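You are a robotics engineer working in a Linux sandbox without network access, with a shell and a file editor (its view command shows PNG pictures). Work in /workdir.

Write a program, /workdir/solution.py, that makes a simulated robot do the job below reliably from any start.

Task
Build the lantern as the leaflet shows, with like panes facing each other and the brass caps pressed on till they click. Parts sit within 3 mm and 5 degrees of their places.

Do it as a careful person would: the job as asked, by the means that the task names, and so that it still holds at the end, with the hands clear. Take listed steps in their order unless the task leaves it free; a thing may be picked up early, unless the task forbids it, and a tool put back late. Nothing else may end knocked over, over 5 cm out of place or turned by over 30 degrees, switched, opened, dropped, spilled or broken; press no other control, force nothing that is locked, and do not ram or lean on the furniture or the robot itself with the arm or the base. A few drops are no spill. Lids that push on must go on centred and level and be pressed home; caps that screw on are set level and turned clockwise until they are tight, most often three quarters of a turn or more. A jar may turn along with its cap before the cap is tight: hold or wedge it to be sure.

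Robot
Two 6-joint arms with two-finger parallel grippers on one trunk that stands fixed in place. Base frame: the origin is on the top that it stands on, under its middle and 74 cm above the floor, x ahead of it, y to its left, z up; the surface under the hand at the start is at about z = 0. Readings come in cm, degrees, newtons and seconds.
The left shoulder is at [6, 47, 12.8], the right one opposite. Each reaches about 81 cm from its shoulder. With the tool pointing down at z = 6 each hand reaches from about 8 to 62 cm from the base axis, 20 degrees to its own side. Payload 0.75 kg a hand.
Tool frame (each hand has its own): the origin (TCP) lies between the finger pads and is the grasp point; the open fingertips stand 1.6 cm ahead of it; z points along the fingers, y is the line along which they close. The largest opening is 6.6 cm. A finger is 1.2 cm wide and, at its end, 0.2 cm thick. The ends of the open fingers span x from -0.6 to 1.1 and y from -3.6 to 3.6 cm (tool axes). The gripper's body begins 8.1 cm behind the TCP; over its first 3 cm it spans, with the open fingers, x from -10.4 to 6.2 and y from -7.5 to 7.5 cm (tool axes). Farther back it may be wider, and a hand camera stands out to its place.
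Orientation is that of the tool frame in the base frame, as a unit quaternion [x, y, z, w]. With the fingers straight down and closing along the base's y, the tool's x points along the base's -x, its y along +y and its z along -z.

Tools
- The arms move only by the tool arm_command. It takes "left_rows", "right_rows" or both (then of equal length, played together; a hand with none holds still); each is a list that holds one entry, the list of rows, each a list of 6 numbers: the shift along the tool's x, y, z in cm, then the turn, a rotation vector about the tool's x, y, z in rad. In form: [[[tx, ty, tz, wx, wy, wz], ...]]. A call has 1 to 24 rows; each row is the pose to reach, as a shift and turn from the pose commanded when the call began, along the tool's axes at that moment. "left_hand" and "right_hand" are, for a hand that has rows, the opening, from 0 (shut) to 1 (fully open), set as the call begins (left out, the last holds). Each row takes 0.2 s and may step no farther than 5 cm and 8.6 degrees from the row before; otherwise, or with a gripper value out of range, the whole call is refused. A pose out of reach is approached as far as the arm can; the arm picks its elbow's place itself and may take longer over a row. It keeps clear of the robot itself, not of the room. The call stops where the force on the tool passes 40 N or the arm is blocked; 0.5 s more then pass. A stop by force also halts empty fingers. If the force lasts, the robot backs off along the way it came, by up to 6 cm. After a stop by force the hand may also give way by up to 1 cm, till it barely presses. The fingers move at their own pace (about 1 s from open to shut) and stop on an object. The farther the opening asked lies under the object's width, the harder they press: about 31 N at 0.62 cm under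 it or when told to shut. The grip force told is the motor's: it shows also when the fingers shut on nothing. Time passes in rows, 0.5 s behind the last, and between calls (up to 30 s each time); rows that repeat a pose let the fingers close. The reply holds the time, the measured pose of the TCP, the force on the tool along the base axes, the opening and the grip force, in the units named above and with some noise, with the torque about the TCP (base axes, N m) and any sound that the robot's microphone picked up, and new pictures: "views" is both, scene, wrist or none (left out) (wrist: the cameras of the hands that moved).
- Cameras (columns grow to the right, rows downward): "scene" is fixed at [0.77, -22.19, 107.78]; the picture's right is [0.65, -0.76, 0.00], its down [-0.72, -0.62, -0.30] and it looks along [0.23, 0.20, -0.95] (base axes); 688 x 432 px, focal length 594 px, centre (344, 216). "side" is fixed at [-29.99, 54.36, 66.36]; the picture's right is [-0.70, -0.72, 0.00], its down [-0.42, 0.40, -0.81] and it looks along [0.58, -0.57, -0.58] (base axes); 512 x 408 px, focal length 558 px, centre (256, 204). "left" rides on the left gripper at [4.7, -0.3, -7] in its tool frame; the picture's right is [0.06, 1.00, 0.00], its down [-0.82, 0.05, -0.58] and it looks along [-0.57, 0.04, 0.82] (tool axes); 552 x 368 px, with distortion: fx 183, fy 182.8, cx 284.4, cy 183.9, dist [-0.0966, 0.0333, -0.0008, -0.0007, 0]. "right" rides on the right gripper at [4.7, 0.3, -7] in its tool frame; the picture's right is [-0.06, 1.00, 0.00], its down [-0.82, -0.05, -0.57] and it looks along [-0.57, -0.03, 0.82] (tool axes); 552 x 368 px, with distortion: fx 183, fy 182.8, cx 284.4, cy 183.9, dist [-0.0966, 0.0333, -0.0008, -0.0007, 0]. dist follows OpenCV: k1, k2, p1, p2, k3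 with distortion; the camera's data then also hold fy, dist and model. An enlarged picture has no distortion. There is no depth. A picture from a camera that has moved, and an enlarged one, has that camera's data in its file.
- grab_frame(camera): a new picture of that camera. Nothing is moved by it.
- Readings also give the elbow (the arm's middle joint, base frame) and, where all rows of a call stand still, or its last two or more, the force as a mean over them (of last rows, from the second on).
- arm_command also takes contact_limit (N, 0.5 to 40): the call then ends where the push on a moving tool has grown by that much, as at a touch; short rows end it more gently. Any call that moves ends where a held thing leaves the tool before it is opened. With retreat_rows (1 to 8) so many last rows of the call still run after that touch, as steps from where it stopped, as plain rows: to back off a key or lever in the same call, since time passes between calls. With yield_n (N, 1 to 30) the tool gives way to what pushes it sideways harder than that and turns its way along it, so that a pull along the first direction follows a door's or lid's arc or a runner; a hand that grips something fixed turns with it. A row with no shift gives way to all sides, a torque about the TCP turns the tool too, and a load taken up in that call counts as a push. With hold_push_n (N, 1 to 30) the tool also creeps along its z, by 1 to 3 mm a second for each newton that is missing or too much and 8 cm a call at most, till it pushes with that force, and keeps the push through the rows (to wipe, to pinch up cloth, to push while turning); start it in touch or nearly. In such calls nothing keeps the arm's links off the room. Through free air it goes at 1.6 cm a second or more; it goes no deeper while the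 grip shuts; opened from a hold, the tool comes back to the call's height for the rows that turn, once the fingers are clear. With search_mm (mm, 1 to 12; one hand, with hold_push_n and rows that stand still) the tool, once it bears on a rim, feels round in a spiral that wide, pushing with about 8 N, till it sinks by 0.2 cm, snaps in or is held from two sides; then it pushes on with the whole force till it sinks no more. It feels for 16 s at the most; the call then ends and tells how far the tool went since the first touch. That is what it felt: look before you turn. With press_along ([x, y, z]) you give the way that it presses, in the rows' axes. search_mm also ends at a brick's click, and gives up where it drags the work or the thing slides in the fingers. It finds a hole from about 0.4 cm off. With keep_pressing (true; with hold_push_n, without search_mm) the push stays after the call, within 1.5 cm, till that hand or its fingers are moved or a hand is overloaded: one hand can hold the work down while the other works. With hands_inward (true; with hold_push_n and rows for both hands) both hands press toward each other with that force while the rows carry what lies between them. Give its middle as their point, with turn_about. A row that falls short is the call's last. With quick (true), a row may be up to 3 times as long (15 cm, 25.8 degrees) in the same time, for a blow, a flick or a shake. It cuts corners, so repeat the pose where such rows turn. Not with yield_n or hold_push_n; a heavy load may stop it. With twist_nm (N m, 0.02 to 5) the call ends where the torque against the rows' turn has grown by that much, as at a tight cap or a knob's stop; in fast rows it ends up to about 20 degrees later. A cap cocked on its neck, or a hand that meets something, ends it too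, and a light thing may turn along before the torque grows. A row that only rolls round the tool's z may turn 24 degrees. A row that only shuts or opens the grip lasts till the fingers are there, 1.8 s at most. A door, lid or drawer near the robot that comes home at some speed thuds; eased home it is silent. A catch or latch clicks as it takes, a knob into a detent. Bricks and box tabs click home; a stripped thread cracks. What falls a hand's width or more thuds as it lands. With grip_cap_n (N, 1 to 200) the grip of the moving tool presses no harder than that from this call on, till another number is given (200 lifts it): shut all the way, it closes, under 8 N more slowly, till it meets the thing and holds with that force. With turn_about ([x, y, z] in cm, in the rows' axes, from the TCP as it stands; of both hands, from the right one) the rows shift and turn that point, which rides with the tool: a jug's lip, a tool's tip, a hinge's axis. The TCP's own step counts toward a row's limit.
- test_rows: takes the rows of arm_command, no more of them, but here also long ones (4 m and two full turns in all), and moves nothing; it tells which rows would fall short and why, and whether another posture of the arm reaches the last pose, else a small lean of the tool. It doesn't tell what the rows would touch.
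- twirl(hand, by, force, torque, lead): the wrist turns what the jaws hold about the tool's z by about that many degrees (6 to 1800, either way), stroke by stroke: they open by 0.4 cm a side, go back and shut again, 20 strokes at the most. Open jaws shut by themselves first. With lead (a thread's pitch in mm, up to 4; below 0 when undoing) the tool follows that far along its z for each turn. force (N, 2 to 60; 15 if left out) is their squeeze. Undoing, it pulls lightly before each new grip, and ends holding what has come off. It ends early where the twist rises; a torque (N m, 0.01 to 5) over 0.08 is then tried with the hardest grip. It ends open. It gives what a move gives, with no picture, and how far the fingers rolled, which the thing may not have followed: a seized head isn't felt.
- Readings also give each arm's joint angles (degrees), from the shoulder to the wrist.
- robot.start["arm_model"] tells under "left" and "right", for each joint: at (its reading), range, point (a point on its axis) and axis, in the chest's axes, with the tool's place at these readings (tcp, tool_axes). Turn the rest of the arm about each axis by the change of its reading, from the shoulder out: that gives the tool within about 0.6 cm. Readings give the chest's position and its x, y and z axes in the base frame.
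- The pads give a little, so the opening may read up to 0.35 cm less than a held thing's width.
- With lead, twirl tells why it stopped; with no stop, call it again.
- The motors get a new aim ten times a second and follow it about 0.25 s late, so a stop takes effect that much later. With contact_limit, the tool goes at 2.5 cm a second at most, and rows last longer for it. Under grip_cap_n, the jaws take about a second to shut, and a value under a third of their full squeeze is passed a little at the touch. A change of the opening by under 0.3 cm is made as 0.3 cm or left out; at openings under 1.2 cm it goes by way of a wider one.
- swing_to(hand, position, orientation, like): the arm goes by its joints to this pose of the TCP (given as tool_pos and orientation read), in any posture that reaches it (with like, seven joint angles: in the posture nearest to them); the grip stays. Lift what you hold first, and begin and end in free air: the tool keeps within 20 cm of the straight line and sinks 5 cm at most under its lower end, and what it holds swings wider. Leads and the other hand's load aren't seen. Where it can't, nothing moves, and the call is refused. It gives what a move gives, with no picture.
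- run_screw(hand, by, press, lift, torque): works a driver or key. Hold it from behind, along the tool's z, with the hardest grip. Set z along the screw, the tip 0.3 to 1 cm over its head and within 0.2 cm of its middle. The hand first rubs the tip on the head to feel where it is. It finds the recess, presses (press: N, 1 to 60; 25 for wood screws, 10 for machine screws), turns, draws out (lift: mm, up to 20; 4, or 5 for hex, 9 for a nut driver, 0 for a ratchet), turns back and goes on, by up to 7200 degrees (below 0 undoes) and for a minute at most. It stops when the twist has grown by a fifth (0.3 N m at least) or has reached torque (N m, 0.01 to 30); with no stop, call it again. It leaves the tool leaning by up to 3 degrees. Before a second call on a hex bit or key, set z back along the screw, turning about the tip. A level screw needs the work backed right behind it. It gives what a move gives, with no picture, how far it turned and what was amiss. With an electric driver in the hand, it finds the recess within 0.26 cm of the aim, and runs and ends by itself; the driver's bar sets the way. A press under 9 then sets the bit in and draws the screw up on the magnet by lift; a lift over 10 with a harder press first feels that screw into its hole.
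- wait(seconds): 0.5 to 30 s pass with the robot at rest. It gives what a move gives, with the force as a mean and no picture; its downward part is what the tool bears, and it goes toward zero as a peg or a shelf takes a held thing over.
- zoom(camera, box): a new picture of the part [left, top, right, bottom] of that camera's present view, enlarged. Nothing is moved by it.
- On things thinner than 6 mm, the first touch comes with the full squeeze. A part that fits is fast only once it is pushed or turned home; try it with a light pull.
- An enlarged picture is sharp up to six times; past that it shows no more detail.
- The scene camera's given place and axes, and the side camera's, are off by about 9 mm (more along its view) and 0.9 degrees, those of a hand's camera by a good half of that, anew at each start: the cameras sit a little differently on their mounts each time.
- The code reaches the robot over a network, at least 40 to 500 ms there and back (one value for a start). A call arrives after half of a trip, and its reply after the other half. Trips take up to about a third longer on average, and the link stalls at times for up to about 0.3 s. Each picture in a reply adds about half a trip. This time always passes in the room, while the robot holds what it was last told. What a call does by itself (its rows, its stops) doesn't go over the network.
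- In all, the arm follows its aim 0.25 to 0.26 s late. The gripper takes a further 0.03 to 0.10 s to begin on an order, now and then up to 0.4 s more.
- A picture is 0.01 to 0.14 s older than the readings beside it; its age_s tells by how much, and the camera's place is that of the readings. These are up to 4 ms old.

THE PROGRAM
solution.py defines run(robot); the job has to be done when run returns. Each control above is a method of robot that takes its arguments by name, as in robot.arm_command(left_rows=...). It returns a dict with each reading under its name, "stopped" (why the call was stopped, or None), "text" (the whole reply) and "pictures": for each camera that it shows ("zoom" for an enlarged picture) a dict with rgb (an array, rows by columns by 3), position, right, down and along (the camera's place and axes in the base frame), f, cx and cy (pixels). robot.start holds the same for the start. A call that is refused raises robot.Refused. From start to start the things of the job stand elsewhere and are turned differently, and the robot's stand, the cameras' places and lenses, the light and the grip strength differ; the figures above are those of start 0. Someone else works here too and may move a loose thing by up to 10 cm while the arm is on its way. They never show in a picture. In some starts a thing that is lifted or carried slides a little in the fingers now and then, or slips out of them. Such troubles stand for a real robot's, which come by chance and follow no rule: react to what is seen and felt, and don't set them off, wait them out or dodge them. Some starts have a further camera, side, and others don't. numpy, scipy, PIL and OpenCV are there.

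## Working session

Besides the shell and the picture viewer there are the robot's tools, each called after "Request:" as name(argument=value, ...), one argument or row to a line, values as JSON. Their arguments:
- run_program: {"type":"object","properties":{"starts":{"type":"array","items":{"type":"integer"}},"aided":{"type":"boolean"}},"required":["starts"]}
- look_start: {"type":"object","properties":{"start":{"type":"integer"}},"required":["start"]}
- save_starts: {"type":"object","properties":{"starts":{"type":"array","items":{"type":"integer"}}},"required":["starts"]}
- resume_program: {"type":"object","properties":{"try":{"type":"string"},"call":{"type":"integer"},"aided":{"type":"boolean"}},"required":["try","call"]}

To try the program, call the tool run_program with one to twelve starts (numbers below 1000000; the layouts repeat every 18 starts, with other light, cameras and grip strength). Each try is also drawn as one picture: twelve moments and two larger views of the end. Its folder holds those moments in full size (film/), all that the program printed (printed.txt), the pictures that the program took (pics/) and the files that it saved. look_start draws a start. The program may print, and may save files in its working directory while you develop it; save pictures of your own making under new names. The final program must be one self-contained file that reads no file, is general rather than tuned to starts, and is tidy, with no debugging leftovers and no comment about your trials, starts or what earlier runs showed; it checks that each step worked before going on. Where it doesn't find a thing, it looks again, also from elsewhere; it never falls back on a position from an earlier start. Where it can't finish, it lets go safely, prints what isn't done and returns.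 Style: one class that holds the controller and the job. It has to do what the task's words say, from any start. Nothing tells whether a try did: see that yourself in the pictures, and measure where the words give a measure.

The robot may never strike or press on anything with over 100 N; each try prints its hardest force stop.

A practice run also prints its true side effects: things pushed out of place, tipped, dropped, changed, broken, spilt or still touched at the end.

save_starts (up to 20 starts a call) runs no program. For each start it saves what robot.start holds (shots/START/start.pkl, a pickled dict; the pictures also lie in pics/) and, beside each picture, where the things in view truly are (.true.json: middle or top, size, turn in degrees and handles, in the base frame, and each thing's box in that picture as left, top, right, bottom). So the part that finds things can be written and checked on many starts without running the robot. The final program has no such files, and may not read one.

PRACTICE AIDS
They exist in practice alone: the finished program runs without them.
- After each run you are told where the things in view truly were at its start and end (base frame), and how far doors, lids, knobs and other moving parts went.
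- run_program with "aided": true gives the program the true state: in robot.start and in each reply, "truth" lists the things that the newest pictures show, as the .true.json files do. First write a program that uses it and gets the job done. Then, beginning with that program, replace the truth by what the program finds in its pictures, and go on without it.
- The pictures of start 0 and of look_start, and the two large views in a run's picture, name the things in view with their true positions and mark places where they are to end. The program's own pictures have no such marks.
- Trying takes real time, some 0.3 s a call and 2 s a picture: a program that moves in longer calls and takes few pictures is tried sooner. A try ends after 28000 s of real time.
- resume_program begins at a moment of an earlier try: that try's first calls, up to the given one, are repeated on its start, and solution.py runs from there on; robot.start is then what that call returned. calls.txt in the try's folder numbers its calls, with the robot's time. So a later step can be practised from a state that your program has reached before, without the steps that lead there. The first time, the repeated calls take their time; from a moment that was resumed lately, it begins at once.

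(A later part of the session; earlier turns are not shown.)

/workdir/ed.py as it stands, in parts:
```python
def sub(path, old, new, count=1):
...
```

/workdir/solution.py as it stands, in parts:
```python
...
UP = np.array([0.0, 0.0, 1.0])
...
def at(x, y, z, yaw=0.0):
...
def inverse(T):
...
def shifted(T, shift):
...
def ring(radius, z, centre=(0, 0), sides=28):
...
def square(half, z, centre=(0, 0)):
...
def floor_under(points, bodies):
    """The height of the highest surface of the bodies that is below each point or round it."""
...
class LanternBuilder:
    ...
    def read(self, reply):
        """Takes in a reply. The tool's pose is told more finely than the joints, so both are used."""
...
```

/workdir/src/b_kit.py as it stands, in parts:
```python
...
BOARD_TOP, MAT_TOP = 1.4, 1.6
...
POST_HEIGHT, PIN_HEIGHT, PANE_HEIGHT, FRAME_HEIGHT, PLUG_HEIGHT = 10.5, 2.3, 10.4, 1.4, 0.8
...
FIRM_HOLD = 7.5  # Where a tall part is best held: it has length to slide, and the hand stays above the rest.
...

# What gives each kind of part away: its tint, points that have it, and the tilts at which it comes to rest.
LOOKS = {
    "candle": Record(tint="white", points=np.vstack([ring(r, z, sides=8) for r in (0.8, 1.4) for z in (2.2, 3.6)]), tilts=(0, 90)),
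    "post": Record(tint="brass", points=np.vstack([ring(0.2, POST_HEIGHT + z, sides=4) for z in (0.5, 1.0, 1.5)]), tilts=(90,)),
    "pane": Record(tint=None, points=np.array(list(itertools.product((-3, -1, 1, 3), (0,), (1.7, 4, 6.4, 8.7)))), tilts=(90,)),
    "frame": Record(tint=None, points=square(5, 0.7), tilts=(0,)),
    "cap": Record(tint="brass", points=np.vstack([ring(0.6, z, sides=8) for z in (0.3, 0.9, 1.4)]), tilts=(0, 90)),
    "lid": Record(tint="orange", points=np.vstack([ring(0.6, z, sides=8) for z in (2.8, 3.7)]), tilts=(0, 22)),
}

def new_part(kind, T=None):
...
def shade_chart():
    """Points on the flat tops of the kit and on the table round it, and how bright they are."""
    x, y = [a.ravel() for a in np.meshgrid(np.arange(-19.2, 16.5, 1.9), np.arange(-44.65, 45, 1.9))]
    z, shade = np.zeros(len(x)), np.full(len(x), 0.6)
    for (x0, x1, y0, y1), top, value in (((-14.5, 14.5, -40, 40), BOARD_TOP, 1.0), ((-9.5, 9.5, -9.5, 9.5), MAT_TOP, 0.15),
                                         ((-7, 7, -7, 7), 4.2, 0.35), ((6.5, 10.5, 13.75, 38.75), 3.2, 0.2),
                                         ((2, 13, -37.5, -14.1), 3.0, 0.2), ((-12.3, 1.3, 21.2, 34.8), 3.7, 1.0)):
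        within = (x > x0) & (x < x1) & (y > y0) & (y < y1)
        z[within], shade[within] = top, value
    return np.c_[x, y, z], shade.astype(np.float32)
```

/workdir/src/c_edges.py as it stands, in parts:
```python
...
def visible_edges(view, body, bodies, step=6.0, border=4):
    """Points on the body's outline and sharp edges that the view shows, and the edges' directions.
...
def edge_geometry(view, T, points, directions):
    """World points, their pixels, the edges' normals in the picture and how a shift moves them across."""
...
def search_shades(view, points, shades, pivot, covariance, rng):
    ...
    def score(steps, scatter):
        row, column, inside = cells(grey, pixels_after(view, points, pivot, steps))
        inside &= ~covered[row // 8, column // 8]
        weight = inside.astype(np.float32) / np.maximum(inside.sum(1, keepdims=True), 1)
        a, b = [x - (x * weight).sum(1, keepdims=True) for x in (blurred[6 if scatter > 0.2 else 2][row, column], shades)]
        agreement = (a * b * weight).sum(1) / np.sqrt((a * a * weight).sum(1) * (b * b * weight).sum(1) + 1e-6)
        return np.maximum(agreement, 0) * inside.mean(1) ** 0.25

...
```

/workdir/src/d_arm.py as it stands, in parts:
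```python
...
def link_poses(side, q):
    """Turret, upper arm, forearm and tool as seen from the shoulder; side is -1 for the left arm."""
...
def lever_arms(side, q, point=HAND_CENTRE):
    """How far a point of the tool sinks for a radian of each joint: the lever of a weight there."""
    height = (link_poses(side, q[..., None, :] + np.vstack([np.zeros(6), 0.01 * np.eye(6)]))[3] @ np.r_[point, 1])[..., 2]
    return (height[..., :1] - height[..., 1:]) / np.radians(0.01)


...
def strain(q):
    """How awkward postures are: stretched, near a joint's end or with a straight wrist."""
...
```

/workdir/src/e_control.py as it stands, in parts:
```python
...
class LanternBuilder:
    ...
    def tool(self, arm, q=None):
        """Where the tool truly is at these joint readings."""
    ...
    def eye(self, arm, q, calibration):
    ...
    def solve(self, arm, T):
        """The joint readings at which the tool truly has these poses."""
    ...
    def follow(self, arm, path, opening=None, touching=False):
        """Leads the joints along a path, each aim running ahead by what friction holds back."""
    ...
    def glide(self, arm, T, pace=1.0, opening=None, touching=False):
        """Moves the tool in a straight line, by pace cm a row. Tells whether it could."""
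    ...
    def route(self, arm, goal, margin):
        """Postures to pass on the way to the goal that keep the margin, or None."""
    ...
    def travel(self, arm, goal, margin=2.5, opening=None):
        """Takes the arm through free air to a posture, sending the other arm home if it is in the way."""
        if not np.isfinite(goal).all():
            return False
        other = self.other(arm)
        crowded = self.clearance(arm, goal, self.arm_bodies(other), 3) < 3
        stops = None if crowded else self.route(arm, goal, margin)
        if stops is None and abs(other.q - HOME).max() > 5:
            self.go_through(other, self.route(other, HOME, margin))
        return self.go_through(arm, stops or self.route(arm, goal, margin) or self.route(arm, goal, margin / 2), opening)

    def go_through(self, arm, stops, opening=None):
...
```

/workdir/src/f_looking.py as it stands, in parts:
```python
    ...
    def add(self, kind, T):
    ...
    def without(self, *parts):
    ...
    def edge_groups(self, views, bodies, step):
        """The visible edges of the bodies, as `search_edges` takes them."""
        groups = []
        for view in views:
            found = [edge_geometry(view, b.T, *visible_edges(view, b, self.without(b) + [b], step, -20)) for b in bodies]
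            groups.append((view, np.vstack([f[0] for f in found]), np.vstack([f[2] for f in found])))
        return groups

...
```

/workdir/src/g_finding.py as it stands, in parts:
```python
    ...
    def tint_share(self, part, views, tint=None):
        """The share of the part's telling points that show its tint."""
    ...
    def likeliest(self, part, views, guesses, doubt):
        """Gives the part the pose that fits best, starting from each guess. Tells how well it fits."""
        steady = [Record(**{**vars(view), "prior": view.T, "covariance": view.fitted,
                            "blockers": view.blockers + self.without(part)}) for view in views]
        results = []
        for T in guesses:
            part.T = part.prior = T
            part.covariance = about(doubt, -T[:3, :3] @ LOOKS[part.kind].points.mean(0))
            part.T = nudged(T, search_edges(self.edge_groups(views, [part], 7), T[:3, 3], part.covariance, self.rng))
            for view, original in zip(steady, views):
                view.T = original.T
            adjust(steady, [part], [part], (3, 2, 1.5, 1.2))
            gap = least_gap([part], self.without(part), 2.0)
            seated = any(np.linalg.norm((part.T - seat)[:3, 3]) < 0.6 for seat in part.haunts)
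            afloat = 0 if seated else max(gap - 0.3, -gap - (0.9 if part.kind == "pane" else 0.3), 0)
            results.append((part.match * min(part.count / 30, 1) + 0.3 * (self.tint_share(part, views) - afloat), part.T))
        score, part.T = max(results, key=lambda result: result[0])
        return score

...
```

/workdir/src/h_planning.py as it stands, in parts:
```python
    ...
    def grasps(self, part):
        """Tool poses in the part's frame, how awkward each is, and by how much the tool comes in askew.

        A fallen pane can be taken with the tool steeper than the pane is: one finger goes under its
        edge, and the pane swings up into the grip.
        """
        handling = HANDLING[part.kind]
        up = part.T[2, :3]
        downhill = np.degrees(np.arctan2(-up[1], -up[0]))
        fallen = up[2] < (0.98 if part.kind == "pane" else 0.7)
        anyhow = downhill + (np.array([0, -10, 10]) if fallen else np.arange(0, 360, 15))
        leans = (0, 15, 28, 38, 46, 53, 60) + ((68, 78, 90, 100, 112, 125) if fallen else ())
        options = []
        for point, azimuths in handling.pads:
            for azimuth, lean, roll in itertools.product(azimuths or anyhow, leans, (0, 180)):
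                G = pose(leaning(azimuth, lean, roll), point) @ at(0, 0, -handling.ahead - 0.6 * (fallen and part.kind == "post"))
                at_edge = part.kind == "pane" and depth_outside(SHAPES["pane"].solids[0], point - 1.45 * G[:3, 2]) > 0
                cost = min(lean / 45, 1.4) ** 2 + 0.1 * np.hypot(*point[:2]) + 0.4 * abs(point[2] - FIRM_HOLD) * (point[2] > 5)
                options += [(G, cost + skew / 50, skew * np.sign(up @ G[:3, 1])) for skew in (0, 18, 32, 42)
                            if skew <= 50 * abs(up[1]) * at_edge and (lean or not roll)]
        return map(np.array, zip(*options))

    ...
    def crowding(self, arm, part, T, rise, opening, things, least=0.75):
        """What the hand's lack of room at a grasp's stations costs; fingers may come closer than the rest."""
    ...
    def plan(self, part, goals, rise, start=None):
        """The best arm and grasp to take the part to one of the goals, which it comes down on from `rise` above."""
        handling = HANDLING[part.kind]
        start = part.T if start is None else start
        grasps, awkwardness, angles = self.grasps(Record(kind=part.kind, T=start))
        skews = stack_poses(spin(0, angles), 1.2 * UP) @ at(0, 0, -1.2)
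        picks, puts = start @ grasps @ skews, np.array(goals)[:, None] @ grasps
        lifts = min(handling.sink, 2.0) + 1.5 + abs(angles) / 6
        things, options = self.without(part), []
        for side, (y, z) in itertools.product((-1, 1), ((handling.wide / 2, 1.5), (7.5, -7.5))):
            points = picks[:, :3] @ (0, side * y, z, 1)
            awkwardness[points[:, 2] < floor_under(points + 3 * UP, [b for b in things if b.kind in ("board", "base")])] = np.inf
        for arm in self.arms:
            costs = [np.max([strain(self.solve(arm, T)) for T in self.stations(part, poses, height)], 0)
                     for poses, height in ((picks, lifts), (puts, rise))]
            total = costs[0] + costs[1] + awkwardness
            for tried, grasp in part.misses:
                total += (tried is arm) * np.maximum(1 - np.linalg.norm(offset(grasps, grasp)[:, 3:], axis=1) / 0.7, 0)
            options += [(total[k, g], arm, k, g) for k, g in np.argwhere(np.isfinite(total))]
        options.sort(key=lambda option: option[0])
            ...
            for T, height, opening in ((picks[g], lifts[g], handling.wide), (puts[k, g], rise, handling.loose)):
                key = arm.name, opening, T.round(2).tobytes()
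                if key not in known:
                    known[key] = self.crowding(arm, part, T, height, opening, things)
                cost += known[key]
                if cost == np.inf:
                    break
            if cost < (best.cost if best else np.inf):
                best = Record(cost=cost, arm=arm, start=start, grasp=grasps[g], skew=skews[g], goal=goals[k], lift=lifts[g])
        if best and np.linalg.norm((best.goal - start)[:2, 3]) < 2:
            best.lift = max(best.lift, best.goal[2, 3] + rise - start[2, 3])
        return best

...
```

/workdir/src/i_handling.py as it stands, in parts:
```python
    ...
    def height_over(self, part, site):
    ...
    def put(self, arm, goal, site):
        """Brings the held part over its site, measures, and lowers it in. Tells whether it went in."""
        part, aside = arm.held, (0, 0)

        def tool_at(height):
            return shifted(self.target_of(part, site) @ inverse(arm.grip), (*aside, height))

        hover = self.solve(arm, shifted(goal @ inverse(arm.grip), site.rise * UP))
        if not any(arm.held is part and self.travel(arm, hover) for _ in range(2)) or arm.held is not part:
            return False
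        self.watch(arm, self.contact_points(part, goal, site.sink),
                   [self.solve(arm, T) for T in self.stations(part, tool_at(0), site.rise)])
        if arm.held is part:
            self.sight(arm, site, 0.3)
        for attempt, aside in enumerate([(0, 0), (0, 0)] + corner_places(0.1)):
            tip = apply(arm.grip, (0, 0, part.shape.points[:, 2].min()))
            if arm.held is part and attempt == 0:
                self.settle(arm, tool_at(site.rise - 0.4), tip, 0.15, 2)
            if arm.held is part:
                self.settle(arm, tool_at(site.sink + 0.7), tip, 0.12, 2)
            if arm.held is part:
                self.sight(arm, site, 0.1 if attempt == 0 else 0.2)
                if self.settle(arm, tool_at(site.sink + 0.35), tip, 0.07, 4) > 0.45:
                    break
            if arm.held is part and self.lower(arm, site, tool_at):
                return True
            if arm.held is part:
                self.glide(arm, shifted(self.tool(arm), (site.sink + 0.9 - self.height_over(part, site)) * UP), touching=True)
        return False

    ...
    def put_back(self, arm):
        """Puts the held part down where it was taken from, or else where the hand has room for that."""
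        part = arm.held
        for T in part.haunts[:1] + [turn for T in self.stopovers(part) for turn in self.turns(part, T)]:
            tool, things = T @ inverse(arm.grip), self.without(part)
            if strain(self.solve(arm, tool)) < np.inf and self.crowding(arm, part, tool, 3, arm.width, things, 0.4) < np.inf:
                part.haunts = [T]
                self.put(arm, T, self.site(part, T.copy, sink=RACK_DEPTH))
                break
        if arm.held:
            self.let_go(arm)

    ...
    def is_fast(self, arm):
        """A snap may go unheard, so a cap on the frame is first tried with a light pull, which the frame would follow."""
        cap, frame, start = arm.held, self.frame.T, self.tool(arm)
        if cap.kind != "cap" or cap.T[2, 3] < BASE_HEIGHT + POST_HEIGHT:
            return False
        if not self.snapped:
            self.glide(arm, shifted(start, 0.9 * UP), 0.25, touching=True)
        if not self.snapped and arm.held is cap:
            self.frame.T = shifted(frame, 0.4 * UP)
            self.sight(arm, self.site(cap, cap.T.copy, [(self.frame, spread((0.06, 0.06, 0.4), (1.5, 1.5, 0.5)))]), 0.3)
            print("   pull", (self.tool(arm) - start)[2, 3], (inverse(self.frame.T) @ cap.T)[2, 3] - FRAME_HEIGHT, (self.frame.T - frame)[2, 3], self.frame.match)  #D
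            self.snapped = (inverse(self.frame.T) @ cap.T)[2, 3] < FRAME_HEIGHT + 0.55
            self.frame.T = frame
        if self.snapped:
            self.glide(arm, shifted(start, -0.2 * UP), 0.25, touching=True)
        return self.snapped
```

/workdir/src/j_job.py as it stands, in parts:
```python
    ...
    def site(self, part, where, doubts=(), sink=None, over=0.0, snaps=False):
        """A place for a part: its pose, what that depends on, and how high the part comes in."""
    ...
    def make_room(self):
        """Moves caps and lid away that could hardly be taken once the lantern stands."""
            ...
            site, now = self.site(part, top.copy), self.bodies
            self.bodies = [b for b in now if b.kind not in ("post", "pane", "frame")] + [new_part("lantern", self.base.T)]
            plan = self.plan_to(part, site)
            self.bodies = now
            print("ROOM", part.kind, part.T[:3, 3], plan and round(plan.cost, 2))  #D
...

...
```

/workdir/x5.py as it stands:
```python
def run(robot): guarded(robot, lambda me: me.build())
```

```bash
cd /workdir; cat > /tmp/e.py <<'E'
from ed import sub
sub('b_kit.py','''    "candle": Record(tint="white", points=np.vstack([ring(r, z, sides=8) for r in (0.8, 1.4) for z in (2.2, 3.6)]), tilts=(0, 90)),
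    "post": Record(tint="brass", points=np.vstack([ring(0.2, POST_HEIGHT + z, sides=4) for z in (0.5, 1.0, 1.5)]), tilts=(90,)),
    "pane": Record(tint=None, points=np.array(list(itertools.product((-3, -1, 1, 3), (0,), (1.7, 4, 6.4, 8.7)))), tilts=(90,)),
    "frame": Record(tint=None, points=square(5, 0.7), tilts=(0,)),
    "cap": Record(tint="brass", points=np.vstack([ring(0.6, z, sides=8) for z in (0.3, 0.9, 1.4)]), tilts=(0, 90)),
    "lid": Record(tint="orange", points=np.vstack([ring(0.6, z, sides=8) for z in (2.8, 3.7)]), tilts=(0, 22)),
''','''    "candle": Record(tint="white", tilts=(0, 90),
                     points=np.vstack([ring(r, z, sides=8) for r in (0.8, 1.4) for z in (2.2, 3.6)])),
    "post": Record(tint="brass", tilts=(90,),
                   points=np.vstack([ring(0.2, POST_HEIGHT + z, sides=4) for z in (0.5, 1.0, 1.5)])),
    "pane": Record(tint=None, tilts=(90,),
                   points=np.array(list(itertools.product((-3, -1, 1, 3), (0,), (1.7, 4, 6.4, 8.7))))),
    "frame": Record(tint=None, tilts=(0,), points=square(5, 0.7)),
    "cap": Record(tint="brass", tilts=(0, 90), points=np.vstack([ring(0.6, z, sides=8) for z in (0.3, 0.9, 1.4)])),
    "lid": Record(tint="orange", tilts=(0, 22), points=np.vstack([ring(0.6, z, sides=8) for z in (2.8, 3.7)])),
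''')
sub('b_kit.py','its tint, points that have it, and the tilts at which it comes to rest.','its tint, the tilts at which it comes to rest, and points that have the tint.')
sub('b_kit.py','''    for (x0, x1, y0, y1), top, value in (((-14.5, 14.5, -40, 40), BOARD_TOP, 1.0), ((-9.5, 9.5, -9.5, 9.5), MAT_TOP, 0.15),
                                         ((-7, 7, -7, 7), 4.2, 0.35), ((6.5, 10.5, 13.75, 38.75), 3.2, 0.2),
                                         ((2, 13, -37.5, -14.1), 3.0, 0.2), ((-12.3, 1.3, 21.2, 34.8), 3.7, 1.0)):
''','''    tops = (((-14.5, 14.5, -40, 40), BOARD_TOP, 1.0), ((-9.5, 9.5, -9.5, 9.5), MAT_TOP, 0.15),
            ((-7, 7, -7, 7), 4.2, 0.35), ((6.5, 10.5, 13.75, 38.75), 3.2, 0.2),
            ((2, 13, -37.5, -14.1), 3.0, 0.2), ((-12.3, 1.3, 21.2, 34.8), 3.7, 1.0))
    for (x0, x1, y0, y1), top, value in tops:
''')
sub('c_edges.py','''        a, b = [x - (x * weight).sum(1, keepdims=True) for x in (blurred[6 if scatter > 0.2 else 2][row, column], shades)]
''','''        found = blurred[6 if scatter > 0.2 else 2][row, column]
        a, b = [x - (x * weight).sum(1, keepdims=True) for x in (found, shades)]
''')
sub('d_arm.py','''    height = (link_poses(side, q[..., None, :] + np.vstack([np.zeros(6), 0.01 * np.eye(6)]))[3] @ np.r_[point, 1])[..., 2]
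''','''    tools = link_poses(side, q[..., None, :] + np.vstack([np.zeros(6), 0.01 * np.eye(6)]))[3]
    height = (tools @ np.r_[point, 1])[..., 2]
''')
sub('e_control.py','''        return self.go_through(arm, stops or self.route(arm, goal, margin) or self.route(arm, goal, margin / 2), opening)
''','''        stops = stops or self.route(arm, goal, margin) or self.route(arm, goal, margin / 2)
        return self.go_through(arm, stops, opening)
''')
sub('f_looking.py','''            found = [edge_geometry(view, b.T, *visible_edges(view, b, self.without(b) + [b], step, -20)) for b in bodies]
''','''            found = [edge_geometry(view, b.T, *visible_edges(view, b, self.without(b) + [b], step, -20))
                     for b in bodies]
''')
sub('g_finding.py','''            results.append((part.match * min(part.count / 30, 1) + 0.3 * (self.tint_share(part, views) - afloat), part.T))
''','''            score = part.match * min(part.count / 30, 1) + 0.3 * (self.tint_share(part, views) - afloat)
            results.append((score, part.T))
''')
sub('h_planning.py','''        options = []
        for point, azimuths in handling.pads:''','''        ahead, options = handling.ahead + 0.6 * (fallen and part.kind == "post"), []
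        for point, azimuths in handling.pads:
            off_centre = 0.1 * np.hypot(*point[:2]) + 0.4 * abs(point[2] - FIRM_HOLD) * (point[2] > 5)''')
sub('h_planning.py','''at(0, 0, -handling.ahead - 0.6 * (fallen and part.kind == "post"))''','''at(0, 0, -ahead)''')
sub('h_planning.py','''** 2 + 0.1 * np.hypot(*point[:2]) + 0.4 * abs(point[2] - FIRM_HOLD) * (point[2] > 5)
                options''','''** 2 + off_centre
                options''')
sub('h_planning.py','''        things, options = self.without(part), []
        for side,''','''        things, options = self.without(part), []
        floors = [b for b in things if b.kind in ("board", "base")]
        for side,''')
sub('h_planning.py','''floor_under(points + 3 * UP, [b for b in things if b.kind in ("board", "base")])]''','''floor_under(points + 3 * UP, floors)]''')
sub('h_planning.py','''                best = Record(cost=cost, arm=arm, start=start, grasp=grasps[g], skew=skews[g], goal=goals[k], lift=lifts[g])
''','''                best = Record(cost=cost, arm=arm, start=start, goal=goals[k],
                              grasp=grasps[g], skew=skews[g], lift=lifts[g])
''')
sub('i_handling.py','''                self.glide(arm, shifted(self.tool(arm), (site.sink + 0.9 - self.height_over(part, site)) * UP), touching=True)
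''','''                rise = site.sink + 0.9 - self.height_over(part, site)
                self.glide(arm, shifted(self.tool(arm), rise * UP), touching=True)
''')
sub('i_handling.py','''            tool, things = T @ inverse(arm.grip), self.without(part)
            if strain(self.solve(arm, tool)) < np.inf and self.crowding(arm, part, tool, 3, arm.width, things, 0.4) < np.inf:
''','''            tool, things = T @ inverse(arm.grip), self.without(part)
            reached = strain(self.solve(arm, tool)) < np.inf
            if reached and self.crowding(arm, part, tool, 3, arm.width, things, 0.4) < np.inf:
''')
sub('i_handling.py','''"""A snap may go unheard, so a cap on the frame is first tried with a light pull, which the frame would follow."""''','''"""A snap may go unheard, so a cap on the frame is tried with a light pull: if it is on, the frame follows."""''')
sub('j_job.py','''            self.bodies = [b for b in now if b.kind not in ("post", "pane", "frame")] + [new_part("lantern", self.base.T)]
''','''            self.bodies = [b for b in now if b.kind not in ("post", "pane", "frame")]
            self.add("lantern", self.base.T)
''')
E
PYTHONPATH=. python3 /tmp/e.py; ./build.sh final; awk 'length>120{print FILENAME":"FNR": "length": "$0}' solution.py; grep -n "print" solution.py; grep -n -B3 -A3 "finding parts\|^def run\|- planning\|- looking\|- taking and\|- the arms\|- edges in\|- the kit" solution.py | grep -v "^--" | cut -c1-60 | head -80
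```

```text
2001 solution.py
1992:            print("The robot refused a call:", refusal)
1997:        print("Not done: " + ", ".join(name for name, _ in steps) + "." if steps else "The lantern is built.")
216-    return T
217-
218-
219:# ------------------------------------------------------
220-
221-CORNERS = ((-1, -1), (1, -1), (1, 1), (-1, 1))
222-BOARD_TOP, MAT_TOP = 1.4, 1.6
330-    return np.c_[x, y, z], shade.astype(np.float32)
331-
332-
333:# ------------------------------------------------------
334-
335-def make_view(picture, T, covariance):
336-    """An undistorted picture with the pose of its camer
578-        m.match = sum(f.sum() for f in found) / max(m.co
579-
580-
581:# ------------------------------------------------------
582-
583-SHOULDER = np.array([6.0, 47.0, 12.8])
584-UPPER_ARM, FOREARM, WRIST_TO_TCP = np.array([5.955, 0.0,
974-            self.forget_leads(arm)
975-        return done
976-
977:    # --------------------------------------------------
978-
979-    def add(self, kind, T):
980-        self.bodies.append(new_part(kind, T))
1185-        return views if len(arm.sightings) >= 5 else []
1186-
1187-
1188:    # -------------------------------------------------
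1189-
1190-    def tint_map(self, view, tint):
1191-        return tinted(view, tint, np.median(self.board_
1362-                return True
1363-        return False
1364-
1365:    # -------------------------------------------------
1366-
1367-    def grasps(self, part):
1368-        """Tool poses in the part's frame, how awkward 
1495-                views.append(self.look(name, frame))
1496-        return views
1497-
1498:    # -------------------------------------------------
1499-
1500-    def around(self, T, kind, margin):
1501-        """The corners of a box round a part at T."""
1997-        print("Not done: " + ", ".join(name for name, _
1998-
1999-
2000:def run(robot):
2001-    LanternBuilder(robot).build()
```

```bash
cd /workdir; python3 t22.py 7 | tail -1; cat ev.sh
```

```text
== 7 True 66 cap[-11. -26.] r c1.1 lean0 foot3.1 | cap[-19. -22.] r c1.3 lean15 foot3.5 | cap[-17. -27.] r c3.6 lean15 foot2.2
#!/bin/bash
# unusual events of runs
for d in "$@"; do echo "== $d"; grep -E '^(FIT|REARR|Not|Trace)|!!|<(take|put|sits|search|fit)>.*False|Error' $d/log.txt | grep -v 'head pan' | grep -v -E "None \['heard: snap'\]" | sed -E 's/np.float64//; s/array//g; s/ +/ /g; s/cpu [0-9.]+ //' | awk '/^FIT/{last=$2; next} /!!/{print "  ["last"]" substr($0,1,95); next} {print "  ["last"]" substr($0,1,60)}'; done
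```

```bash
cd /workdir; tail -c 200 src/f_looking.py | cat -A | tail -3; head -2 src/g_finding.py | cat -A; python3 - <<'E'
s=open('/workdir/src/f_looking.py').read().rstrip('\n')+'\n'; open('/workdir/src/f_looking.py','w').write(s)
E
./build.sh final; sed -n 1184,1189p solution.py; cp -r src v/src_e; ./build.sh x5.py
```

```text
        self.travel(arm, HOME)$
        return views if len(arm.sightings) >= 5 else []$
$
$
    # ------------------------------------------------------------ finding parts$
2000 solution.py
        self.travel(arm, HOME)
        return views if len(arm.sightings) >= 5 else []

    # ------------------------------------------------------------ finding parts

    def tint_map(self, view, tint):
2155 solution.py
```

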